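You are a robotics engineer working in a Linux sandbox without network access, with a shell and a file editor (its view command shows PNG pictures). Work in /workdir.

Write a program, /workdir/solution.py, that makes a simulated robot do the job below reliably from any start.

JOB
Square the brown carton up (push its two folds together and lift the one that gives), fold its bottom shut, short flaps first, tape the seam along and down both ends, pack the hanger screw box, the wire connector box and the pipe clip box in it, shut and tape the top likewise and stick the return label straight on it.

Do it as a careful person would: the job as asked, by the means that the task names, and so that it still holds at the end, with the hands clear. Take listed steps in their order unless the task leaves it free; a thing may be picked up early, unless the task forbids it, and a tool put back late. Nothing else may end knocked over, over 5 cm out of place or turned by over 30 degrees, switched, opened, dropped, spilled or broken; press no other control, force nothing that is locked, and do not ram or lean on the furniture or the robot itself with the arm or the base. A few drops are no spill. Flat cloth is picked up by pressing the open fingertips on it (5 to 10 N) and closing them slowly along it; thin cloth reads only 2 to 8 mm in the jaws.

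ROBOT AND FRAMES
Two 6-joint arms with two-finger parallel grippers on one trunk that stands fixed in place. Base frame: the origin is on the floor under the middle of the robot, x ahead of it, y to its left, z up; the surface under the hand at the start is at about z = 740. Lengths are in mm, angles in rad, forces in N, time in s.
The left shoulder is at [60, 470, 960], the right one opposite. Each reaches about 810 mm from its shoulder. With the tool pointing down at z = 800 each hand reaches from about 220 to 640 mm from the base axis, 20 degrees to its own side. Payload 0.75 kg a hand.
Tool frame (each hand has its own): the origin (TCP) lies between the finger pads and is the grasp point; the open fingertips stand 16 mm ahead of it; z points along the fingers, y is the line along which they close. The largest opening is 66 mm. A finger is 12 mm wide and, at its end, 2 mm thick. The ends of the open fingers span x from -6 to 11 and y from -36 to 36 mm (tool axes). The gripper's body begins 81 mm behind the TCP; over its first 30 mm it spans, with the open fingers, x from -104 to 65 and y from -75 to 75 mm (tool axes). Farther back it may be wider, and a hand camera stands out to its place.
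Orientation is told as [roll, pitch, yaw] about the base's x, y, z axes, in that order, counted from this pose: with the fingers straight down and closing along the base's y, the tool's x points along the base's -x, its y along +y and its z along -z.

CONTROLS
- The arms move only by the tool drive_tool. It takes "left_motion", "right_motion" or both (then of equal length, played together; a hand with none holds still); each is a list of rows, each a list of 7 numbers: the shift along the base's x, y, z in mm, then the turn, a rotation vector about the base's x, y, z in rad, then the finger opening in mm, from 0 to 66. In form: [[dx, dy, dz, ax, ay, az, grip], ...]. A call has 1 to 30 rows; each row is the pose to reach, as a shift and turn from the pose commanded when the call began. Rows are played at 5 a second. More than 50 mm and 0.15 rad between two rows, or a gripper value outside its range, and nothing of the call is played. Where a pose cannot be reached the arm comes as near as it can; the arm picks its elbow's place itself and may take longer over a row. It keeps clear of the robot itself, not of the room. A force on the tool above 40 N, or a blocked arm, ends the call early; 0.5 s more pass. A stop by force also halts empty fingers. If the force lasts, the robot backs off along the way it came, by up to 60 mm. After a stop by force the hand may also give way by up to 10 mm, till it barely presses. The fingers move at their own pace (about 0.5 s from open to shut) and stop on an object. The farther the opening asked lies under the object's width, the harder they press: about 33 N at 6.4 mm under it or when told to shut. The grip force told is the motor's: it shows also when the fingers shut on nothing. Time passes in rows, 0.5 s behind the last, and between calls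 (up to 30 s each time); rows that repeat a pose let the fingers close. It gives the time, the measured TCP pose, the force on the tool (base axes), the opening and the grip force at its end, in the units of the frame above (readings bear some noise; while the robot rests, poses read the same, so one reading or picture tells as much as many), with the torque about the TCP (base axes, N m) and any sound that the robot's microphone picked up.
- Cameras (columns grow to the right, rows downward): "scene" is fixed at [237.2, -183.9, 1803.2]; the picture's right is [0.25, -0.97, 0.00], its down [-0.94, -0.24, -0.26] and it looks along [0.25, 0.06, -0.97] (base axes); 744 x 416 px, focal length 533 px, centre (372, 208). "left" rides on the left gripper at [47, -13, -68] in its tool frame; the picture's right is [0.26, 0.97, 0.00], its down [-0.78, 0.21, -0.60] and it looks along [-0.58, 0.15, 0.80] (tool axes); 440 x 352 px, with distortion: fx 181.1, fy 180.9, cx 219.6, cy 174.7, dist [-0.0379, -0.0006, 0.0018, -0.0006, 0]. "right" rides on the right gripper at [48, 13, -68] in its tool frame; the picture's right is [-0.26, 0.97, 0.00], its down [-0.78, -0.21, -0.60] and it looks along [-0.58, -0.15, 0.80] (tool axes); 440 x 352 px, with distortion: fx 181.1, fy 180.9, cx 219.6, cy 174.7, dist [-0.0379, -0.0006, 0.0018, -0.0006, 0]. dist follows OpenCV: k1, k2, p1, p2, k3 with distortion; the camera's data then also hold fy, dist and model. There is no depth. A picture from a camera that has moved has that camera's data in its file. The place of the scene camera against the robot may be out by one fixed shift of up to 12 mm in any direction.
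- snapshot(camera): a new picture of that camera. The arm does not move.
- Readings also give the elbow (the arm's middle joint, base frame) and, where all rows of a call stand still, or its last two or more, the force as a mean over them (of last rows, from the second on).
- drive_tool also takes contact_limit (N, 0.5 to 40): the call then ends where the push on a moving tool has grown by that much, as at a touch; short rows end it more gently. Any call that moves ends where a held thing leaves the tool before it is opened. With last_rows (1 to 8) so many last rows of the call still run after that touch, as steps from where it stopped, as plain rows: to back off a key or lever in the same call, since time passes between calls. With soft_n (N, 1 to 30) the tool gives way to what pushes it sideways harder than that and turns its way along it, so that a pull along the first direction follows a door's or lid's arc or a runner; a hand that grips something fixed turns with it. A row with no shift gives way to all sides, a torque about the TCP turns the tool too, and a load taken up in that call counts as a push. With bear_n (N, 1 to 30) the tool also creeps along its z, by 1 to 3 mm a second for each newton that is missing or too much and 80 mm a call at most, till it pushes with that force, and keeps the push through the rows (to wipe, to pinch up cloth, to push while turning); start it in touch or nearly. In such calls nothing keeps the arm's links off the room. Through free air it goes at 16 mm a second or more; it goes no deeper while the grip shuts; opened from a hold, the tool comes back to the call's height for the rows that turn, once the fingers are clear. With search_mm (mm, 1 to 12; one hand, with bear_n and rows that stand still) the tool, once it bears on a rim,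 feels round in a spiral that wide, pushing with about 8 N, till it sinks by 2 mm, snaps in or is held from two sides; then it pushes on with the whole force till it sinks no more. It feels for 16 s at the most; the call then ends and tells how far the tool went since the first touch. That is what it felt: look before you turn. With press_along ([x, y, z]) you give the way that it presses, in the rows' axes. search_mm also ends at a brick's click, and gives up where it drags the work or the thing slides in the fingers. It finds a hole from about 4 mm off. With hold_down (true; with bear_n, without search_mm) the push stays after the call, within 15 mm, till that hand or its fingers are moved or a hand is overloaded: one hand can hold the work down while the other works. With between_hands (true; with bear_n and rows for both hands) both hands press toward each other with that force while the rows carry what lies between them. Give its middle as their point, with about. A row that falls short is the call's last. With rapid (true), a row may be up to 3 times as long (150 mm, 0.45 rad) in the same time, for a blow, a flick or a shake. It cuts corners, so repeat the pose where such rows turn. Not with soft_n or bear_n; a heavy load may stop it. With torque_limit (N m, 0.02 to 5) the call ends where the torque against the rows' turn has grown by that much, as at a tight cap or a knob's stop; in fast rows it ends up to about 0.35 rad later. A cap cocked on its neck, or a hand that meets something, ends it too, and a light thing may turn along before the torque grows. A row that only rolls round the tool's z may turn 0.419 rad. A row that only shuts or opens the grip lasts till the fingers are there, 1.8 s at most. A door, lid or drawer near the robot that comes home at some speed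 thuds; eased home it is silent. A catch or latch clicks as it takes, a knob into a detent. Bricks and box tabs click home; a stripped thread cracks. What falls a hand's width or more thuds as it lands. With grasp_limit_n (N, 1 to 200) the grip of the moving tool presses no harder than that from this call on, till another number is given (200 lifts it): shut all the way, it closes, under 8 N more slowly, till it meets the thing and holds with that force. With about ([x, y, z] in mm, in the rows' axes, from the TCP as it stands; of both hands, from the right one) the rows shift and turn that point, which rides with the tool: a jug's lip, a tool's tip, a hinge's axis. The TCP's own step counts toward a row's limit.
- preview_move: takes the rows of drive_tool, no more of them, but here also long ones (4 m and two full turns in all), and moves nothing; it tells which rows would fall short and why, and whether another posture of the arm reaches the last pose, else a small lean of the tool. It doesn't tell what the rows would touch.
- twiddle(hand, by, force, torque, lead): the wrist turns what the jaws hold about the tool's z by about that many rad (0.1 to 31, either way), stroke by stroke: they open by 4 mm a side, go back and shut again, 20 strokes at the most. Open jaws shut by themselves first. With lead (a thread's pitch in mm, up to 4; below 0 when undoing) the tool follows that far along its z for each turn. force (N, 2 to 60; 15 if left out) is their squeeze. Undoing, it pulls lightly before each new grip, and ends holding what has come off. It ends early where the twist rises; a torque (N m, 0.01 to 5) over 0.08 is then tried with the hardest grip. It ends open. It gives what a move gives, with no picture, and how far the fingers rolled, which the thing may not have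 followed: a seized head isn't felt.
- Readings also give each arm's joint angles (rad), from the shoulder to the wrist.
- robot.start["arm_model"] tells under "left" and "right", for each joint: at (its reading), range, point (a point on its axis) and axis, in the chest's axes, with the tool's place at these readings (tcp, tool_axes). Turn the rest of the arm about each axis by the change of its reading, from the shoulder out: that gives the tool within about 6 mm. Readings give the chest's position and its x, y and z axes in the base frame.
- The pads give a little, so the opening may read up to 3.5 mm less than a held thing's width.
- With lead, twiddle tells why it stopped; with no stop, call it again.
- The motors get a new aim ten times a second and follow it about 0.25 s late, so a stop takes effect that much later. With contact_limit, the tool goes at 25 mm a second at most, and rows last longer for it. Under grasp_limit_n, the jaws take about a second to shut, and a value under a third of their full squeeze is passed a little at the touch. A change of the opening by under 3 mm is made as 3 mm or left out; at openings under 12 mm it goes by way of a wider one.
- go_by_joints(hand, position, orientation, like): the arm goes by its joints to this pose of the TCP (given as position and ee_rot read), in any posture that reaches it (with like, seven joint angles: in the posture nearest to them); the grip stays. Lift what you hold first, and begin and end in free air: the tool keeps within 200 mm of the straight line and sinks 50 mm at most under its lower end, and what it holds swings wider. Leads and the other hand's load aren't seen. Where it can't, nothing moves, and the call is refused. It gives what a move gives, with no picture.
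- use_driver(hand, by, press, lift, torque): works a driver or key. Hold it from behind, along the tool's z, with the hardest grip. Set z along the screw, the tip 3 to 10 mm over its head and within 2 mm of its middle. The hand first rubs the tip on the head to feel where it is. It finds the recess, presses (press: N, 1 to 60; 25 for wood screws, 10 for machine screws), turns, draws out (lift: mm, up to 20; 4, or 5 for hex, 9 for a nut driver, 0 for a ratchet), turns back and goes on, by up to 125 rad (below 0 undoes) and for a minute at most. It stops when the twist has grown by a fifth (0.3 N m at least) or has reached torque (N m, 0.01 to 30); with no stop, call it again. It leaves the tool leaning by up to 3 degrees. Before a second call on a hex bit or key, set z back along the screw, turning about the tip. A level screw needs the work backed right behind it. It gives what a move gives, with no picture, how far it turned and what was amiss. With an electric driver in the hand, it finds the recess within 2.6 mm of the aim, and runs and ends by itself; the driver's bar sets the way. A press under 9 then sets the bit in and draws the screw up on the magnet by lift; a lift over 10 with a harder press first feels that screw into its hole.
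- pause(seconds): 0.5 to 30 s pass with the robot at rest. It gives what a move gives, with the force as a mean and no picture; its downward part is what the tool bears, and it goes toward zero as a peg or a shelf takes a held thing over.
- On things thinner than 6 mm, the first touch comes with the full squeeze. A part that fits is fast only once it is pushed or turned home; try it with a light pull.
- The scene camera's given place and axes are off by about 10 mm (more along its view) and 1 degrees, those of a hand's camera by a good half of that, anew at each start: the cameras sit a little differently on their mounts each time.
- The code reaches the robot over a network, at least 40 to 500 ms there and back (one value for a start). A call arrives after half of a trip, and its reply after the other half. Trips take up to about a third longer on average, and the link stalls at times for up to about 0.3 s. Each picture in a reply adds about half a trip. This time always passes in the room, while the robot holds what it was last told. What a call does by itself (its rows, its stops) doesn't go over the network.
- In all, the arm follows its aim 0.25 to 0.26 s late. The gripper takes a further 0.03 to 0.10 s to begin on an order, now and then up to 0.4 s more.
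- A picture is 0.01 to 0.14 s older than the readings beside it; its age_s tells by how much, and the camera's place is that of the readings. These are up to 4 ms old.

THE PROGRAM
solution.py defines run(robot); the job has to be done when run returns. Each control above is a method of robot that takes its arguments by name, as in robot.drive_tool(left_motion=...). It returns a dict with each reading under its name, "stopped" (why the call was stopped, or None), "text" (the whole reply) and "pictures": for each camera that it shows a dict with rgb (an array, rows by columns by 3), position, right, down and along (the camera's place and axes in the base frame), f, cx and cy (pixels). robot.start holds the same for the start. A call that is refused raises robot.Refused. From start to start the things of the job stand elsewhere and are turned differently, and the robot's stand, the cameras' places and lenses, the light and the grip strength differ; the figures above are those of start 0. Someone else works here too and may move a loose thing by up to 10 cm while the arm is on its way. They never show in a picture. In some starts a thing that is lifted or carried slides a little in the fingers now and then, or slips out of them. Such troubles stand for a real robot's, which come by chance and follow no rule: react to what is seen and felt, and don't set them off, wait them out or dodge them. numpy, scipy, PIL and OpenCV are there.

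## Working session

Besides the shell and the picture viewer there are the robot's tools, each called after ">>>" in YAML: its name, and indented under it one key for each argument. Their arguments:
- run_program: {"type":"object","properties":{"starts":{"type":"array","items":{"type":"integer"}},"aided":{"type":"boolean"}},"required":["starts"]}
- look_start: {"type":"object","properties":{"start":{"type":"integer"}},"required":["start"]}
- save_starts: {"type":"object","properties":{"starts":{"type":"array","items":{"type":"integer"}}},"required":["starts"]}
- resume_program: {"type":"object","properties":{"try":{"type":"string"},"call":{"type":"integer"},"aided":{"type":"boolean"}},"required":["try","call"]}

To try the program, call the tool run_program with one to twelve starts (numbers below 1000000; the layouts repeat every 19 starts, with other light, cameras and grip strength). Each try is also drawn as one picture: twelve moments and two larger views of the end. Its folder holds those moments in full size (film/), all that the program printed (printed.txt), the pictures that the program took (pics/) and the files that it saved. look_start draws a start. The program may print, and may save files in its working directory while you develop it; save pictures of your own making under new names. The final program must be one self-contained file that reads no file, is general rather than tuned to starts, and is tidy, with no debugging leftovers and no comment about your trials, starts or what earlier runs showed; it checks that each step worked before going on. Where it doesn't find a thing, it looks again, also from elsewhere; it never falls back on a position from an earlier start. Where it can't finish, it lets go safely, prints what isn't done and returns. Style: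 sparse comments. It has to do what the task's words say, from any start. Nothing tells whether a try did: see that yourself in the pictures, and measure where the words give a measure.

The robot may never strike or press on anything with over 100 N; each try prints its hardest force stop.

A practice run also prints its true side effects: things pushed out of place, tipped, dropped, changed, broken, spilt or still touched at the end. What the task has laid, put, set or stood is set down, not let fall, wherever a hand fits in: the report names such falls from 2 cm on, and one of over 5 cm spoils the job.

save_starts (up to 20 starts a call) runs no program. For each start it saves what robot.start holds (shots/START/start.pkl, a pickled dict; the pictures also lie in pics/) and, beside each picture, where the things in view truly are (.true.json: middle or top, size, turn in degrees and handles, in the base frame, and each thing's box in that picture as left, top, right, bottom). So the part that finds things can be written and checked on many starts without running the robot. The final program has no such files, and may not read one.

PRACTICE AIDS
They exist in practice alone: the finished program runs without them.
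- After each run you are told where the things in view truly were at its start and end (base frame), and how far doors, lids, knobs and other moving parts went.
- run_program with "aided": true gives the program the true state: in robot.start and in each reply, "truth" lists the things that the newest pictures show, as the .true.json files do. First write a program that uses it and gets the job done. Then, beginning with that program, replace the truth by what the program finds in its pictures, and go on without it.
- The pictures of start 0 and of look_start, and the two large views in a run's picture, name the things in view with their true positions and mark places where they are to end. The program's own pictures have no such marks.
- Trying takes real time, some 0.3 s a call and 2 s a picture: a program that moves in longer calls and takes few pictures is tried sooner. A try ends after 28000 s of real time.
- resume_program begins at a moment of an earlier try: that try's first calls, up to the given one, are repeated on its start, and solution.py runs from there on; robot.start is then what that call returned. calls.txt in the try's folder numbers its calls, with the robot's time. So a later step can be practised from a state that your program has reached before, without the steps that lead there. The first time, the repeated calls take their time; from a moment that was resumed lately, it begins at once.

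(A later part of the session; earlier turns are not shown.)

```bash
cd /workdir; ls; wc -l src/*.py dev.py aided.py cfg.py; cat cfg.py; cat dev.py; cat aided.py; cat lgs.sh
```

```text
__pycache__
aid.py
aided.py
cfg.py
dev.py
last.sh
lg.sh
lgs.sh
lib.py
lk.py
maps.py
mont.py
old
pics
runs
shots
solution.py
src
src_bak_0700
start0
t1.py
tcal.py
tcal2.py
tcal3.py
tdraw.py
tfin.py
tfit.py
tgun.py
tl.py
tplan.py
tsmall.py
v
   292 src/a_base.py
   139 src/b_world.py
   524 src/c_core.py
   156 src/c_eyes.py
   888 src/d_steps.py
    59 dev.py
    57 aided.py
     2 cfg.py
  2117 total
exec(open('/workdir/aided.py').read())
def main(s): whole(s)
"""Harness: logging, truth, saving and resuming. Not part of the final program."""
import sys, os, glob, pickle, json, time, traceback, types
import numpy as np
np.set_printoptions(precision=1, suppress=True, linewidth=220)
def source(): return '\n\n'.join(open(f).read() for f in sorted(glob.glob('/workdir/src/[a-z]_*.py')))
def load():
    m=types.ModuleType('sol'); sys.modules['sol']=m
    for f in sorted(glob.glob('/workdir/src/[a-z]_*.py')): exec(compile(open(f).read(),f,'exec'),m.__dict__)
    return m
def key(r): return '%.1f_%.0f_%.0f'%(r['clock'],r['left_position'][0],r['right_position'][0])
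def run(robot):
    import cv2; cv2.setNumThreads(1)
    S=load(); cfg={}
    exec(compile(open('/workdir/cfg.py').read(),'cfg','exec'),S.__dict__)
    logf=open('log.txt','a'); t0=time.time()
    def log(*a): print(*[np.round(x,1) if isinstance(x,(float,np.ndarray)) else x for x in a],file=logf,flush=True)
    S.log=log; S.print=log
    I=lambda v:'('+','.join('%.0f'%x for x in v)+')'
    S.I=I
    class Dev(S.Aided if hasattr(S,'Aided') else S.Job):
        n=0; npic=0; verbose=True
        def call(s,control,**a):
            before={h:s.pose(h) for h in S.HANDS}
            t1=time.time(); c1=s.read['clock']; r=super().call(control,**a); s.n+=1; print(control,len(a.get('left_motion',a.get('right_motion',[]))),'bear_n' in a,round(s.read['clock']-c1,2),round(time.time()-t1,2),file=open('times.txt','a'))
            if 'truth' in r and control=='snapshot':
                s.seen=[t['name'].replace('brown carton ','') for t in r['truth']]
                s.truth={**s.truth,**dict(zip(s.seen,r['truth']))}
            if control=='snapshot':
                s.npic+=1; c=a['camera']; who=[f.name for f in traceback.extract_stack() if f.filename.startswith('/workdir/src') or f.filename=='cfg']
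                pic={k:v for k,v in r['pictures'][c].items() if k!='rgb'}
                import cv2; os.makedirs('p',exist_ok=True); cv2.imwrite(f'p/{s.n:04d}_{c}.png',r['pictures'][c]['rgb'][...,::-1])
                v=S.View.of({**pic,'rgb':r['pictures'][c]['rgb']}); v=v if s.camera is None else v.moved(s.camera[:3],s.camera[3:]) if c=='scene' else v.carried(s.reading(c),s.pose(c),s.errors[c][6:])
                pickle.dump(dict(view=(v.eye,v.axes,v.focal,v.centre),carton=hasattr(s,'carton') and (s.carton.c,s.carton.az),flaps=dict(s.flaps),held=getattr(s,'held',None),pic=pic,truth=r.get('truth'),who=who,pose={h:s.pose(h) for h in S.HANDS},jaws=dict(s.jaws),step=s.stepname),open(f'p/{s.n:04d}_{c}.pkl','wb'))
            if control=='drive_tool':
                ex={k:v for k,v in r.items() if k not in ('clock','stopped','text','pictures','truth','chest position','chest axes') and not k.startswith(('left_','right_')) and 'joints allow' not in k and 'stop' not in k}
                txt=''
                for h in S.HANDS:
                    if h+'_motion' in a:
                        want=s.cmd[h][0]+np.array(a[h+'_motion'][-1][:3])
                        txt+=f" {h[0].upper()}{I(s.pose(h)[0])} lag{I(want-s.pose(h)[0])} F{I(s.force(h))} g{s.opening(h):.0f}"
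                opt=''.join(f' {k[:4]}{v}' for k,v in a.items() if k in('bear_n','contact_limit'))
                bad=(' !!'+r['stopped'][:70] if r['stopped'] else '')+(' '+str(ex)[:150] if ex else '')
                print(f'#{s.n}{txt}{opt}{bad}',file=logf,flush=True)
            return r
    if robot.start['clock']>0:
        want=[float(x) for x in key(robot.start).split('_')]
        fs=sorted([f for f in glob.glob('/workdir/runs/*/st_*.pkl') if np.allclose([float(x) for x in f[:-4].split('_')[-3:]],want,atol=np.array([1.5,12,12]))],key=os.path.getmtime)
        if not fs: raise SystemExit('no state '+key(robot.start))
        job=Dev.__new__(Dev); job.__dict__.update(pickle.load(open(fs[-1],'rb'))); job.robot=robot; job.read=robot.start; job.__dict__.setdefault('unsure',set(S.HANDS))
    else:
        job=Dev(robot); job.truth={t['name'].replace('brown carton ',''):t for t in robot.start.get('truth',[])}; job.seen=list(job.truth); job.stepname=''
    def mark(name):
        job.stepname=name
        pickle.dump({k:v for k,v in job.__dict__.items() if k not in('robot','mark')},open(f'st_{job.n}_{key(job.read)}.pkl','wb'))
        log(f'== {name} @call {job.n} pics {job.npic} clock {job.read["clock"]:.0f} real {time.time()-t0:.0f} cpu {time.process_time():.0f}')
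    job.mark=mark
    try: S.main(job)
    except Exception: log(traceback.format_exc()[-900:])
    mark('end')
class Aided(Job):
    """Own perception throughout; the truth, where there is one, is only logged."""
    watch=1
    def snap(s,c): return s.view(c)
    def has(s,n): return n in getattr(s,'seen',())
    def tstand(s):
        T={n:s.truth[n] for n in s.seen}; g=s.carton; cs=[]
        for n,t in T.items():
            if n.endswith('flap') and n.split()[0] in('front','back') and 'axis' in t and abs(t['axis'][2])<.2:
                pv=vec(*t['pivot']); az=wrap(azimuth(t['axis'])-90,180)+90; f=heading(az-90); cs.append((pv-np.sign((pv-g.c)@f)*87*f,az))
        if not cs: return None,{}
        k=Thing(level(np.mean([c for c,_ in cs],0),g.c[2]),np.mean([a for _,a in cs])); ang={}
        for n in FLAPS:
            m=f"{n} {'bottom' if g.c[2]>850 else 'top'} flap"
            if m in T:
                d=k.local(vec(*T[m]['pivot'])); ang[('left' if d[0]>0 else 'right') if n in('left','right') else ('back' if d[1]>0 else 'front')]=T[m]['now']
        return k,ang
    def shear(s): T=s.truth; return [T[k]['now'] if k!='back wall' else 180-T[k]['now'] for k in ('left wall','right wall','back wall') if s.has(k)][:1]
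    def see_standing(s,*free):
        g=s.carton
        try: super().see_standing(*free)
        finally:
            k=s.carton; t,ang=s.tstand()
            log('  standing',I(k.c),'%.0f'%k.az,'moved',I((k.c-g.c)[:2]),'err',I([*(k.c-t.c)[:2],k.az-t.az]) if t else '?',' '.join(f"{n[0]}{'*'*(n in free)}{s.flaps[n]:.0f}/{ang.get(n,np.nan):.0f}".replace('/nan','') for n in FLAPS),s.shear())
        return k
    def see_lying(s,wide=True):
        try: super().see_lying(wide)
        finally:
            k=s.carton; t=s.truth['inside'] if s.has('inside') else None
            log('  lying',I(k.c),'%.0f'%k.az,'ang %.0f'%s.wall_angle,s.shear(),'err',I([*(k.c-vec(*t['top'])-45*heading(t['yaw']+90))[:2],wrap(k.az-t['yaw']-180)]) if t else '?','fit %.0f'%s.fit)
        return k
    def survey(s):
        super().survey(); log('  edges',I(s.edges),'carton',I(s.carton.c),'%.0f'%s.carton.az,'label',I(s.label.c),'%.0f'%s.label.az,'gun',I(s.gun.c),'%.0f'%s.gun.az,[I(b.c[:2]) for b in s.boxes.values()])
    def tgun(s,hand):
        t=s.truth['red tape gun']; c=vec(*t['centre']); h=vec(*t['handles'][0]); a=unit(c-h); R=s.pose(hand)[1]
        w=unit(np.cross(a,-SIDE[hand]*R[:,1])); u=turn(w,-10.3)@a; return h,np.stack([u,np.cross(w,u),w],1)
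    def gst(s,tag,hand):
        txt=''
        if s.watch and s.truth:
            s.snap('scene'); k=s.tstand()[0]
            if s.has('red tape gun'):
                k=s.tk=k or getattr(s,'tk',s.carton); o,A=s.tgun(hand); txt=f"true {I(k.local(o+A@ROLLER_AT)*(SIDE[hand],1,1))} slope {np.degrees(np.arctan2(-A[2,0],-SIDE[hand]*A[:,0]@k.e)):.0f} carton {I(s.carton.local(k.c)[:2])}"
        log('  ',str(tag).replace('np.float64',''),'est',I(s.roller(hand)),txt,'g%.0f'%s.opening(hand))
    def gpose(s,hand):
        if not(s.watch and s.truth): return
        s.snap('right')
        if s.has('red tape gun'):
            o,A=s.tgun(hand); R=s.pose(hand)[1]; log('   gun',hand,'true lean %.0f'%np.degrees(np.arctan2(A[:,0]@R[:,0],A[:,0]@R[:,2])),'off',I((o-s.tip(hand))@A),'held',I(s.held),'g%.0f'%s.opening(hand))
    def lab(s,tag):
        if not(s.watch and s.truth): return
        s.snap('scene'); k=s.tstand()[0] or s.carton
        if s.has('return label'): t=s.truth['return label']; log('  ',tag,I(k.local(vec(*t['centre']))),'yaw',round(wrap(t['yaw']+90-k.az,180)),'tilt',t['tilt'],s.sounds); s.sounds.clear()
def whole(job,first=0,last=99):
    for i,(words,*step) in list(enumerate(job.steps()))[first:last]:
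        job.mark(f'{i} {words}')
        if not job.persist(*step): log('GAVE UP'); job.release(); return
    log('ALL DONE')
#!/bin/bash
# lgs.sh n [from]: logs of the last n run folders
for r in $(ls -d /workdir/runs/* | sort -V | tail -${1:-1}); do echo $r; sed -n "/${2:-.}/,\$p" $r/log.txt | grep -v '^#' | grep -v '^ *\(File "\(cfg\|<str\|/workdir/dev\)\|[~^]\{3,\}\|try: S\)' | cut -c1-190; grep '^#.*\(!!\|{\)' $r/log.txt | grep -v "'heard'\|'pressing'" | cut -c1-180 | head -12; done
```

```bash
cd /workdir; cat src/a_base.py src/b_world.py
```

```text
"""Erect, tape, pack, shut and label a carton with two arms (mm, degrees, N)."""
import itertools
import math

import cv2
import numpy as np
from scipy.optimize import least_squares

X, Y, Z = np.eye(3)
HANDS = ('left', 'right')
SIDE = {'left': 1, 'right': -1}
DOWN = np.diag([-1., 1, -1])
TABLE = 740.
TIP, WRIST = 16., 199.7
UPPER, FORE, CRANK = np.hypot(300, 60), 300., np.arctan2(60, 300)
RANGE = np.array([[-3.05, 3.05], [-1.81, 1.22], [.04, 3.1], [-3.05, 3.05], [.1, 2.19], [-3.05, 3.05]])
SHOULDER = {h: np.array([60., 470 * SIDE[h], 960]) for h in HANDS}


class Failed(Exception):
    """A step that did not work out."""


# ---------------------------------------------------------------- geometry

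def vec(*a):
    return np.array(a, float)


def norm(v):
    return float(np.linalg.norm(v))


def unit(v):
    return v / np.linalg.norm(v)


def sin(a):
    return np.sin(np.radians(a))


def cos(a):
    return np.cos(np.radians(a))


def wrap(a, period=360):
    return (a + period / 2) % period - period / 2


def heading(a):
    return vec(cos(a), sin(a), 0)


def azimuth(v):
    return np.degrees(np.arctan2(v[1], v[0]))


def level(p, z):
    return vec(p[0], p[1], z)


def rotation(v):
    return cv2.Rodrigues(np.array(v, float))[0]


def turn(axis, a):
    return rotation(axis * np.radians(a))


def rotvec(R):
    v = vec(R[2, 1] - R[1, 2], R[0, 2] - R[2, 0], R[1, 0] - R[0, 1]) / 2
    s, c = norm(v), (np.trace(R) - 1) / 2
    return v * np.arctan2(s, c) / s if s > 1e-9 else cv2.Rodrigues(R)[0].ravel()


def aim(az, tilt, roll=0):
    """Tool that points down, swung up by tilt toward az; at roll 0 its camera is underneath."""
    return turn(Z, az) @ turn(-Y, tilt) @ DOWN @ turn(Z, roll)


def tip_at(p, R):
    return p - TIP * R[:, 2], R


def joints(hand, p, R):
    """Joint angles for a tool pose; a pose too far away gets the stretched arm."""
    w = p - WRIST * R[:, 2] - SHOULDER[hand]
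    d = np.clip(norm(w), 30, UPPER + FORE - .01)
    waist, rise = np.arctan2(w[1], w[0]), np.arctan2(norm(w[:2]), w[2])
    upper = rise - np.arccos((d * d + UPPER ** 2 - FORE ** 2) / (2 * d * UPPER)) - CRANK
    fore = rise + np.arccos((d * d + FORE ** 2 - UPPER ** 2) / (2 * d * FORE))
    M = (rotation(Z * waist) @ rotation(Y * fore)).T @ R
    return vec(waist, upper, fore - upper, np.arctan2(M[1, 2], M[0, 2]),
               np.arccos(np.clip(M[2, 2], -1, 1)), np.arctan2(M[2, 1], -M[2, 0]))


def tool_pose(hand, q):
    p, R = SHOULDER[hand], np.eye(3)
    links = (0 * Z, vec(60, 0, 300), FORE * Z, 0 * Z, 0 * Z, WRIST * Z)
    for axis, link, a in zip((Z, Y, Y, Z, Y, Z), links, q):
        R = R @ rotation(axis * a)
        p = p + R @ link
    return p, R


def offset_pose(hand, pose, offsets):
    """The pose with every joint turned on by its offset."""
    q = joints(hand, *pose)
    (p0, R0), (p1, R1) = tool_pose(hand, q), tool_pose(hand, q + offsets)
    return pose[0] + p1 - p0, R1 @ R0.T @ pose[1]


def stretch(hand, p, R):
    return norm(p - WRIST * R[:, 2] - SHOULDER[hand])


def reaches(hand, p, R, limit=592):
    q = joints(hand, p, R)
    return stretch(hand, p, R) < limit and np.all(q > RANGE[:, 0] + .06) and np.all(q < RANGE[:, 1] - .06)


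def within_reach(hand, p, R, limit=596):
    """The pose, drawn level toward the shoulder as far as the arm needs."""
    w = p - WRIST * R[:, 2] - SHOULDER[hand]
    over = norm(w[:2]) - np.sqrt(max(limit ** 2 - w[2] ** 2, 0))
    return p - max(over, 0) * unit(level(w, 0)), R


def blend(a, b, t):
    return a[0] + t * (b[0] - a[0]), rotation(t * rotvec(b[1] @ a[1].T)) @ a[1]


def row_count(a, b, step, swing):
    return max(1, int(np.ceil(max(norm(b[0] - a[0]) / step, norm(rotvec(b[1] @ a[1].T)) / swing))))


# ---------------------------------------------------------------- moving

HOME = {h: (vec(290, 470 * SIDE[h], 1090), DOWN) for h in HANDS}


class Arms:
    """Keeps track of the commanded poses and turns poses into rows; the joints' offsets are allowed for."""

    def __init__(self, robot):
        self.robot, self.read = robot, robot.start
        self.errors = {h: np.zeros(12) for h in HANDS}
        self.cmd = {h: self.pose(h) for h in HANDS}
        self.jaws = {h: 66. for h in HANDS}
        self.sounds, self.unsure, self.stopped = [], set(), None

    def call(self, control, **args):
        reply = getattr(self.robot, control)(**args)
        if 'left_position' in reply:
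            self.read = reply
        if reply.get('heard'):
            self.sounds.append(str(reply['heard']))
        return reply

    def wait(self, seconds):
        self.call('pause', seconds=seconds)

    def as_read(self, hand, pose):
        return offset_pose(hand, pose, -self.errors[hand][:6])

    def as_true(self, hand, pose):
        return offset_pose(hand, pose, self.errors[hand][:6])

    def reading(self, hand):
        r, p, y = self.read[hand + '_ee_rot']
        return vec(*self.read[hand + '_position']), rotation(Z * y) @ rotation(Y * p) @ rotation(X * r) @ DOWN

    def pose(self, hand):
        return self.as_true(hand, self.reading(hand))

    def tip(self, hand):
        p, R = self.pose(hand)
        return p + TIP * R[:, 2]

    def opening(self, hand):
        return self.read[hand + '_opening']

    def force(self, hand):
        return vec(*self.read[hand + '_ft_force'])

    def sync(self, *hands):
        for h in hands:
            self.cmd[h] = self.pose(h)
            self.unsure.add(h)

    def play(self, paths, **options):
        """Drive through lists of read poses, one a row after the first; False if the robot stopped short."""
        now = {h: path[0] for h, path in paths.items()}
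        for i in range(1, max(map(len, paths.values())), 30):
            part = {h: path[i:i + 30] for h, path in paths.items()}
            rows = {h + '_motion': [[*map(float, p - now[h][0]), *map(float, rotvec(R @ now[h][1].T)), float(self.jaws[h])]
                                    for p, R in part[h]] for h in part}
            reply = self.call('drive_tool', **rows, **options)
            self.stopped = reply['stopped']
            if self.stopped or any('out of reach' in key for key in reply):
                self.sync(*part)
                return False
            for h in part:
                p, R = part[h][-1]
                if 'bear_n' in options and 'between_hands' not in options:
                    d = unit(vec(*options['press_along']))
                    p = p + d * ((self.reading(h)[0] - p) @ d)
                    self.unsure.add(h)
                now[h] = p, R
                self.cmd[h] = self.as_true(h, now[h])
        return True

    def go(self, ways, step=35, swing=.12, rest=0, **options):
        """Straight lines through the given poses of each hand, in step with each other."""
        ways = {h: [self.as_read(h, pose) for pose in [self.cmd[h]] + (way if isinstance(way, list) else [way])]
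                for h, way in ways.items()}
        paths = {h: way[:1] for h, way in ways.items()}
        for k in range(1, max(len(way) for way in ways.values())):
            legs = {h: (way[min(k - 1, len(way) - 1)], way[min(k, len(way) - 1)]) for h, way in ways.items()}
            n = max(row_count(*leg, step, swing) for leg in legs.values())
            for h, leg in legs.items():
                paths[h] += [blend(*leg, j / n) for j in range(1, n + 1)]
        return self.play({h: path + path[-1:] * rest for h, path in paths.items()}, **options)

    def shift(self, hand, by, **options):
        p, R = self.cmd[hand]
        return self.go({hand: within_reach(hand, p + by, R)}, **options)

    def travel(self, ways, pace=1.):
        """Through free air, evenly in the joints, so that no joint runs into its stop."""
        paths = {}
        for h, way in ways.items():
            paths[h], a = [], joints(h, *self.cmd[h])
            for goal in way if isinstance(way, list) else [way]:
                b = joints(h, *within_reach(h, *goal))
                fine = [tool_pose(h, a + t * (b - a)) for t in np.linspace(0, 1, 13)]
                n = max(row_count(u, v, pace * 45 / 12, pace * .135 / 12) for u, v in zip(fine, fine[1:]))
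                paths[h] += [tool_pose(h, a + j / n * (b - a)) for j in range(1, n + 1)]
                a = b
        if not self.go(paths, step=49, swing=.148):
            raise Failed('an arm was stopped on its way')

    def home(self, *hands):
        self.travel({h: HOME[h] for h in hands or HANDS})
        for h in self.unsure & set(hands or HANDS):
            self.call('go_by_joints', hand=h, position=list(HOME[h][0]), orientation=[0, 0, 0])
            self.cmd[h] = self.as_true(h, HOME[h])
            self.unsure.remove(h)

    def settle(self, goals, tolerance=2.5, tries=2):
        """Take out the lag of the soft joints."""
        for _ in range(tries):
            off = {h: goal[0] - self.pose(h)[0] for h, goal in goals.items()}
            if max(map(norm, off.values())) < tolerance:
                break
            self.go({h: within_reach(h, self.cmd[h][0] + off[h] * min(1, 30 / (norm(off[h]) + .1)),
                                     goals[h][1] @ self.pose(h)[1].T @ self.cmd[h][1], 603) for h in goals})

    def land(self, hand, p, R):
        """Come down to a pose from above, allowing for the lag that shows on the way."""
        self.go({hand: within_reach(hand, p + 36 * Z, R)}, step=22)
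        for _ in range(2):
            off = p - self.pose(hand)[0]
            if norm(off) > 4:
                self.shift(hand, off, step=12)

    def grip(self, hand, width, force=200, rows=3):
        self.jaws[hand] = width
        self.go({hand: self.cmd[hand]}, rest=rows, grasp_limit_n=force)

    def press(self, hand, force, along=-Z, tries=5, **options):
        """Creep until the tool bears on something with that force."""
        for _ in range(tries):
            before = self.pose(hand)[0]
            self.go({hand: self.cmd[hand]}, rest=9, bear_n=force, press_along=list(map(float, along)), **options)
            if (self.pose(hand)[0] - before) @ along < 2:
                return True
        return False

    def track(self, ways, lead=None, most=.18, **options):
        """Follow poses one call each, leading with the waist by as much as it lags."""
        lead = lead or dict.fromkeys(ways, 0.)
        for poses in zip(*ways.values()):
            goals = dict(zip(ways, poses))
            swung = {h: within_reach(h, SHOULDER[h] + rotation(Z * lead[h]) @ (p - SHOULDER[h]),
                                     rotation(Z * lead[h]) @ R, 602) for h, (p, R) in goals.items()}
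            if not self.go(swung, **options):
                break
            for h, (p, R) in goals.items():
                arm = level(p - SHOULDER[h], 0)
                lead[h] = np.clip(lead[h] + .9 * (p - self.pose(h)[0]) @ np.cross(Z, arm) / (arm @ arm), -most, most)
        return lead
# ---------------------------------------------------------------- the things

LENGTH, WIDTH, WALL, FLAP, CARD = 240., 170., 94., 85., 4.
ON_FLAPS, ON_BOTTOM = TABLE + 135, TABLE + 53
BOXES = {'hanger screw box': (105, 55, 40), 'wire connector box': (85, 52, 40), 'pipe clip box': (80, 50, 36)}
FEEDER, LABEL, GUN = (145, 118, 75), (114, 76), (330, 125, 65)
FLAPS = ('left', 'right', 'front', 'back')
FAR_LIMIT, ROBOT_FRONT = 690., 200.
LABEL_HEIGHT, LABEL_PLACE, DROOP, TOP_FACE = TABLE + 75, -41., 31, 54.
# Balls (x, y, z, radius) that wrap the open hand, in its tool frame.
HAND_BALLS = np.array([(0, s * y, z, r) for s in (1, -1) for y, z, r in ((36, 12, 5), (42, -12, 12), (48, -50, 22), (55, -97, 22))]
                      + [(45, 0, -85, 22), (-80, 0, -102, 26), (0, 0, -140, 35), (0, 0, -200, 40)], float)


class Thing:
    """Something on the table: e points along it, f across it."""

    def __init__(self, c, az, size=None):
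        self.c, self.az, self.size = vec(*c), az, size
        c, s = math.cos(math.radians(az)), math.sin(math.radians(az))
        self.axes = np.array([[c, s, 0], [s, -c, 0], [0, 0, 1]])
        self.e, self.f = self.axes[:2]

    def at(self, e=0., f=0., z=0.):
        return self.c + e * self.e + f * self.f + z * Z

    def local(self, p):
        return (p - self.c) @ self.axes.T

    def outline(self):
        return np.array([self.at(i * self.size[0] / 2, j * self.size[1] / 2) for i in np.linspace(-1, 1, 9)
                         for j in np.linspace(-1, 1, 5)])

    def distance(self, p):
        d = self.local(p)
        over = np.stack([abs(d[..., 0]) - self.size[0] / 2, abs(d[..., 1]) - self.size[1] / 2,
                         p[..., 2] - TABLE - self.size[2]], -1)
        return np.linalg.norm(np.maximum(over, 0), axis=-1)


TOP = Thing((0, 0, TABLE), 0, (4000, 4000, 0))


def hand_gap(p, R, things):
    balls = p + HAND_BALLS[:, :3] @ R.T
    return min([(t.distance(balls) - HAND_BALLS[:, 3]).min() for t in things], default=99)


def flap_point(k, flap, radius, angle, along=0., off=5.):
    """On the outer face of an upper flap of the standing carton; angle 90 is shut."""
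    out, half, hinge, side = {'left': (k.e, LENGTH / 2 + 1, 47, k.f), 'right': (-k.e, LENGTH / 2 + 1, 47, k.f),
                              'front': (-k.f, WIDTH / 2 + 1, 51.5, k.e), 'back': (k.f, WIDTH / 2 + 1, 51.5, k.e)}[flap]
    return (k.c + half * out + hinge * Z + along * side + radius * (cos(angle) * Z - sin(angle) * out)
            + off * (cos(angle) * out + sin(angle) * Z))


# What each stage needs round the carton: rectangles (e0, e1, f0, f1) that must be free above a height,
# places (e, f, z) that each wrist must reach, and the least distance of its middle from the table's edge.
FOOT = (-130, 130, -90, 90, 0)
STAGES = {
    'square': dict(free=[(-290, 160, -138, 138, 0), (0, 195, -138, 138, 50), (0, 235, -25, 25, 0),
                         (170, 260, -110, 110, 50), (-430, 0, -60, 60, 0)],
                   left=[(295, 0, 895), (370, 0, 830)], right=[(-70, 0, 1060), (-190, 0, 1110), (-450, 0, 900)],
                   margin=62, wish=None),
    'bottom': dict(free=[FOOT, (-290, 290, -30, 30, 45)],
                   left=[(218, 83, 1150), (221, -115, 1170), (150, 0, 1110)],
                   right=[(-91, -87, 1180), (-87, 46, 1150), (-497, -164, 930), (-340, 0, 875)],
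                   margin=108, wish=(395, -60, 90)),
    'top': dict(free=[FOOT, (-400, 340, -45, 35, 45)],
                left=[(210, 100, 1040), (221, -115, 1090), (24, 0, 975), (0, -24, 1020), (90, 0, 1160)],
                right=[(-91, -87, 1100), (-87, 46, 1070), (-497, -164, 850), (-340, 0, 815)],
                margin=105, wish=(395, 0, 90)),
}


def zone_gaps(centres, az, zones, points):
    """Least distance of points (x, y, top) from the zones, for each carton place."""
    d = points[None, :, :2] - centres[:, None, :2]
    e, f = d @ heading(az)[:2], d @ heading(az - 90)[:2]
    gaps = [np.where(points[:, 2] > TABLE + z, np.maximum(np.maximum(e0 - e, e - e1), np.maximum(f0 - f, f - f1)), 99).min(1)
            for e0, e1, f0, f1, z in zones]
    return np.min(gaps, 0)


def outlines(things):
    return np.array([level(p, TABLE + t.size[2]) for t in things for p in t.outline()])


def plan_place(need, things, edges, now, lane=None):
    """Cost and place of the carton for a stage; with a lane to keep free, it is slid there."""
    edge, left_edge = edges
    wish = need['wish'] or (*now.c[:2], 90)
    centres = np.array([(x, y, 0.) for x in np.arange(330, 560, 5) for y in np.arange(-380, 300 if lane else 120, 10)])
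    points, best = outlines(things), None
    for az in range(70, 111, 10) if lane else range(80, 111, 5) if need['wish'] else range(75, 126, 5):
        cost = (.0005 if lane else .004) * np.sum((centres[:, :2] - wish[:2]) ** 2, 1) + (.05 if lane else .3) * (az - wish[2]) ** 2
        gap = zone_gaps(centres, az, need['free'], points)
        if lane:
            gap = np.minimum(gap, zone_gaps(centres, az, [FOOT], outlines([lane])) + 15)
            for t in .3, .6:
                gap = np.minimum(gap, zone_gaps(now.c + t * (centres - now.c), now.az + t * (az - now.az), [FOOT], points) + 10)
        cost += .25 * np.maximum(0, 40 - gap) ** 2 + 12 * np.maximum(0, 15 - gap) ** 2
        for h in HANDS:
            for e, f, z in need[h]:
                wrist = centres + e * heading(az) + f * heading(az - 90) + z * Z
                cost += np.maximum(0, np.linalg.norm(wrist - SHOULDER[h], axis=1) - 565) ** 2
                cost += (z < 920) * np.maximum(0, ROBOT_FRONT + 100 + f / 2 - wrist[:, 0]) ** 2
        skew = 120 * abs(cos(az))
        cost += .6 * np.maximum(0, edge + need['margin'] + skew - centres[:, 0]) ** 2
        cost += np.maximum(0, ROBOT_FRONT + 150 + skew / 2 - centres[:, 0]) ** 2
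        cost += np.maximum(0, centres[:, 0] + 150 + skew - FAR_LIMIT) ** 2
        cost += .5 * np.maximum(0, centres[:, 1] + (135 if lane else 265) - left_edge) ** 2
        i = cost.argmin()
        if best is None or cost[i] < best[0]:
            best = cost[i], Thing(centres[i], az)
    return best


def label_grip(label, skew, roll, back=0):
    return tip_at(label.at(-40) - back * heading(label.az + skew), aim(label.az + skew, 72, roll))


def plan_label(label, things, edges, now):
    """Which hand takes the label, how, and where the carton must stand to let it."""
    plans = []
    for hand, skew, roll in itertools.product(HANDS, (0, 15, -15, 30, -30), (90, -90)):
        s, other = SIDE[hand], HANDS[hand == 'left']
        poses = [label_grip(label, skew, roll, back) for back in (0, 45)]
        if all(reaches(hand, *pose) for pose in poses):
            p, R = poses[1]
            lane = Thing(p - 105 * R[:, 2] - 20 * R[:, 0], label.az + skew, (200, 170, 100))
            need = {'free': [FOOT, (-330, 330, -45, 35, 45)], 'margin': 92, 'wish': (*now.c[:2], now.az),
                    hand: [(s * (39 + 205 * cos(skew)), LABEL_PLACE - s * 205 * sin(skew), 940), (s * 350, 0, 880)],
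                    other: [(-s * 110, LABEL_PLACE, 1005), (-s * 350, 0, 880)]}
            cost, place = plan_place(need, things, edges, now, lane)
            plans.append((cost + .15 * skew ** 2 + max(0, stretch(hand, *poses[0]) - 565) ** 2, hand, skew, roll, place))
    if not plans:
        raise Failed('the label is out of reach')
    return min(plans, key=lambda plan: plan[0])
```

>>> run_program:
  starts: [0,2,13]
  aided: true

```text
start 0: the program ran to its end; ended at 268 s after 120 calls; force stops 0; side effects: none; picture: runs/103_start0/film.png
truly, at the start (base frame, mm): hanger screw box middle [381.0, 138.0, 760.0], turned -74.0 degrees; brown carton inside top [468.0, -283.0, 828.0], turned -90.0 degrees; wire connector box middle [427.0, -35.0, 760.0], turned -73.0 degrees; pipe clip box middle [330.0, -58.0, 758.0], turned -64.0 degrees; return label middle [630.0, -71.0, 815.0], turned -107.0 degrees; brown carton front bottom flap middle [419.0, -283.0, 742.0], turned to 0.0 degrees (shut 90.0, open 0.0); brown carton left bottom flap middle [423.0, -248.0, 749.0], turned to 0.0 degrees (shut 90.0, open 0.0); brown carton left wall middle [513.0, -248.0, 749.0], turned to 2.0 degrees (shut 90.0, open 0.0); brown carton back bottom flap middle [419.0, -453.0, 752.0], turned to 0.0 degrees (shut 90.0, open 0.0); brown carton back wall middle [513.0, -453.0, 752.0], turned to 178.0 degrees (shut 90.0, open 0.0); brown carton left top flap middle [603.0, -248.0, 749.0], turned to 0.0 degrees (shut 90.0, open 0.0); brown carton front top flap middle [607.0, -283.0, 742.0], turned to 0.0 degrees (shut 90.0, open 0.0); brown carton back top flap middle [606.0, -453.0, 752.0], turned to 0.0 degrees (shut 90.0, open 0.0); label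 feeder middle [655.0, -78.0, 777.0], turned -107.0 degrees
truly, at the end (base frame, mm): brown carton middle [264.0, -231.0, 742.0], turned -25.0 degrees; hanger screw box middle [529.0, 312.0, 760.0], turned 1.0 degrees; brown carton inside top [246.0, -272.0, 828.0], turned -25.0 degrees; wire connector box middle [604.0, 210.0, 760.0], turned 1.0 degrees; pipe clip box middle [407.0, 315.0, 758.0], turned 0.0 degrees; return label middle [630.0, -71.0, 815.0], turned -107.0 degrees; brown carton back bottom flap middle [380.0, -387.0, 752.0], turned to 0.0 degrees (shut 90.0, open 0.0); brown carton front bottom flap middle [225.0, -316.0, 742.0], turned to 0.1 degrees (shut 90.0, open 0.0); brown carton left bottom flap middle [195.0, -298.0, 749.0], turned to 0.0 degrees (shut 90.0, open 0.0); brown carton back wall middle [419.0, -302.0, 752.0], turned to 178.0 degrees (shut 90.0, open 0.0); brown carton left wall middle [232.0, -216.0, 749.0], turned to 2.0 degrees (shut 90.0, open 0.0)
truly, parts that move: brown carton front bottom flap turns from 90 (shut) to 0 (open) degrees: 0 at the start, 0 to 0.1 on the way, 0.1 at the end; brown carton left bottom flap turns from 90 (shut) to 0 (open) degrees: 0 at the start, 0 to 0 on the way, 0 at the end; brown carton left wall turns from 90 (shut) to 0 (open) degrees: 2 at the start, 2 to 2 on the way, 2 at the end; brown carton back bottom flap turns from 90 (shut) to 0 (open) degrees: 0 at the start, 0 to 0 on the way, 0 at the end; brown carton back wall turns from 90 (shut) to 0 (open) degrees: 178 at the start, 178 to 178 on the way, 178 at the end; brown carton left top flap turns from 90 (shut) to 0 (open) degrees: 0 at the start, 0 to 0 on the way, 0 at the end; brown carton front top flap turns from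 90 (shut) to 0 (open) degrees: 0 at the start, 0 to 0 on the way, 0 at the end; brown carton back top flap turns from 90 (shut) to 0 (open) degrees: 0 at the start, 0 to 0 on the way, 0 at the end

start 2: the program ran to its end; ended at 475 s after 296 calls; force stops 0; side effects: none; picture: runs/103_start2/film.png
truly, at the start (base frame, mm): hanger screw box middle [294.0, -19.0, 760.0], turned 108.0 degrees; brown carton inside top [402.0, -208.0, 828.0], turned -95.0 degrees; wire connector box middle [452.0, 189.0, 760.0], turned 29.0 degrees; pipe clip box middle [400.0, 37.0, 758.0], turned -53.0 degrees; return label middle [582.0, 50.0, 815.0], turned -126.0 degrees; brown carton left bottom flap middle [360.0, -169.0, 749.0], turned to 0.0 degrees (shut 90.0, open 0.0); brown carton front bottom flap middle [353.0, -204.0, 742.0], turned to 0.0 degrees (shut 90.0, open 0.0); brown carton left wall middle [450.0, -177.0, 749.0], turned to 2.0 degrees (shut 90.0, open 0.0); brown carton back bottom flap middle [339.0, -373.0, 752.0], turned to 0.0 degrees (shut 90.0, open 0.0); brown carton back wall middle [432.0, -381.0, 752.0], turned to 178.0 degrees (shut 90.0, open 0.0); brown carton left top flap middle [539.0, -184.0, 749.0], turned to 0.0 degrees (shut 90.0, open 0.0); brown carton front top flap middle [540.0, -220.0, 742.0], turned to 0.0 degrees (shut 90.0, open 0.0); brown carton back top flap middle [526.0, -389.0, 752.0], turned to 0.0 degrees (shut 90.0, open 0.0); label feeder middle [603.0, 35.0, 777.0], turned -126.0 degrees
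truly, at the end (base frame, mm): brown carton middle [279.0, -52.0, 876.0], turned -85.0 degrees; hanger screw box middle [504.0, 238.0, 760.0], turned -179.0 degrees; brown carton inside top [365.0, -45.0, 921.0], turned -85.0 degrees; wire connector box middle [474.0, 341.0, 760.0], turned 1.0 degrees; pipe clip box middle [383.0, 413.0, 758.0], turned 1.0 degrees; return label middle [582.0, 50.0, 815.0], turned -126.0 degrees; brown carton right wall middle [376.0, -166.0, 876.0], turned to 90.2 degrees (shut 90.0, open 0.0); brown carton right bottom flap middle [372.0, -123.0, 916.0], turned to 99.7 degrees (shut 90.0, open 0.0); red tape gun middle [515.0, -616.0, 769.0], turned 20.0 degrees; brown carton front bottom flap middle [280.0, -52.0, 970.0], turned to 1.1 degrees (shut 90.0, open 0.0); brown carton right top flap middle [376.0, -166.0, 787.0], turned to 0.0 degrees (shut 90.0, open 0.0); brown carton left wall middle [355.0, 77.0, 876.0], turned to 90.2 degrees (shut 90.0, open 0.0)
truly, parts that move: brown carton left bottom flap turns from 90 (shut) to 0 (open) degrees: 0 at the start, 0 to 162.9 on the way, 99.5 at the end; brown carton front bottom flap turns from 90 (shut) to 0 (open) degrees: 0 at the start, 0 to 1.3 on the way, 1.1 at the end; brown carton left wall turns from 90 (shut) to 0 (open) degrees: 2 at the start, 2 to 135 on the way, 90.2 at the end; brown carton back bottom flap turns from 90 (shut) to 0 (open) degrees: 0 at the start, 0 to 0.4 on the way, 0.4 at the end; brown carton back wall turns from 90 (shut) to 0 (open) degrees: 178 at the start, 45 to 178 on the way, 89.8 at the end; brown carton left top flap turns from 90 (shut) to 0 (open) degrees: 0 at the start, 0 to 0 on the way, 0 at the end; brown carton front top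 flap turns from 90 (shut) to 0 (open) degrees: 0 at the start, 0 to 8.7 on the way, 1.6 at the end; brown carton back top flap turns from 90 (shut) to 0 (open) degrees: 0 at the start, -2.5 to 1.1 on the way, -0.3 at the end

start 13: the program ran to its end; ended at 544 s after 310 calls; force stops 0; side effects: none; picture: runs/103_start13/film.png
truly, at the start (base frame, mm): brown carton middle [450.0, -238.0, 742.0], turned -85.0 degrees; hanger screw box middle [342.0, 116.0, 760.0], turned 77.0 degrees; brown carton inside top [406.0, -242.0, 828.0], turned -85.0 degrees; wire connector box middle [474.0, 124.0, 760.0], turned 95.0 degrees; pipe clip box middle [354.0, -37.0, 758.0], turned 9.0 degrees; return label middle [605.0, 19.0, 815.0], turned -66.0 degrees; brown carton left bottom flap middle [357.0, -211.0, 749.0], turned to 0.0 degrees (shut 90.0, open 0.0); brown carton front bottom flap middle [357.0, -246.0, 742.0], turned to 0.0 degrees (shut 90.0, open 0.0); brown carton left wall middle [447.0, -203.0, 749.0], turned to 2.0 degrees (shut 90.0, open 0.0); brown carton back bottom flap middle [372.0, -415.0, 752.0], turned to 0.0 degrees (shut 90.0, open 0.0); brown carton left top flap middle [536.0, -195.0, 749.0], turned to 0.0 degrees (shut 90.0, open 0.0); brown carton front top flap middle [543.0, -229.0, 742.0], turned to 0.0 degrees (shut 90.0, open 0.0); brown carton back wall middle [465.0, -407.0, 752.0], turned to 178.0 degrees (shut 90.0, open 0.0); brown carton back top flap middle [559.0, -399.0, 752.0], turned to 0.0 degrees (shut 90.0, open 0.0); label feeder middle [628.0, 29.0, 777.0], turned -66.0 degrees
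truly, at the end (base frame, mm): brown carton middle [314.0, -43.0, 876.0], turned -92.0 degrees; hanger screw box middle [403.0, 362.0, 760.0], turned -179.0 degrees; brown carton inside top [400.0, -45.0, 921.0], turned -92.0 degrees; wire connector box middle [528.0, 331.0, 760.0], turned -180.0 degrees; pipe clip box middle [523.0, 226.0, 758.0], turned 0.0 degrees; return label middle [605.0, 19.0, 815.0], turned -66.0 degrees; brown carton right wall middle [397.0, -168.0, 876.0], turned to 89.3 degrees (shut 90.0, open 0.0); brown carton right bottom flap middle [399.0, -125.0, 916.0], turned to 99.5 degrees (shut 90.0, open 0.0); brown carton right top flap middle [397.0, -168.0, 787.0], turned to 0.0 degrees (shut 90.0, open 0.0); brown carton front bottom flap middle [314.0, -43.0, 970.0], turned to 0.5 degrees (shut 90.0, open 0.0)
truly, parts that move: brown carton left bottom flap turns from 90 (shut) to 0 (open) degrees: 0 at the start, 0 to 163.5 on the way, 100 at the end; brown carton front bottom flap turns from 90 (shut) to 0 (open) degrees: 0 at the start, 0 to 1.1 on the way, 0.5 at the end; brown carton left wall turns from 90 (shut) to 0 (open) degrees: 2 at the start, 2 to 135 on the way, 89.3 at the end; brown carton back bottom flap turns from 90 (shut) to 0 (open) degrees: 0 at the start, 0 to 0 on the way, 0 at the end; brown carton left top flap turns from 90 (shut) to 0 (open) degrees: 0 at the start, 0 to 0 on the way, 0 at the end; brown carton front top flap turns from 90 (shut) to 0 (open) degrees: 0 at the start, 0 to 3.7 on the way, 1.6 at the end; brown carton back wall turns from 90 (shut) to 0 (open) degrees: 178 at the start, 45 to 178 on the way, 90.7 at the end; brown carton back top flap turns from 90 (shut) to 0 (open) degrees: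 0 at the start, -0.2 to 1.2 on the way, -0.1 at the end
```

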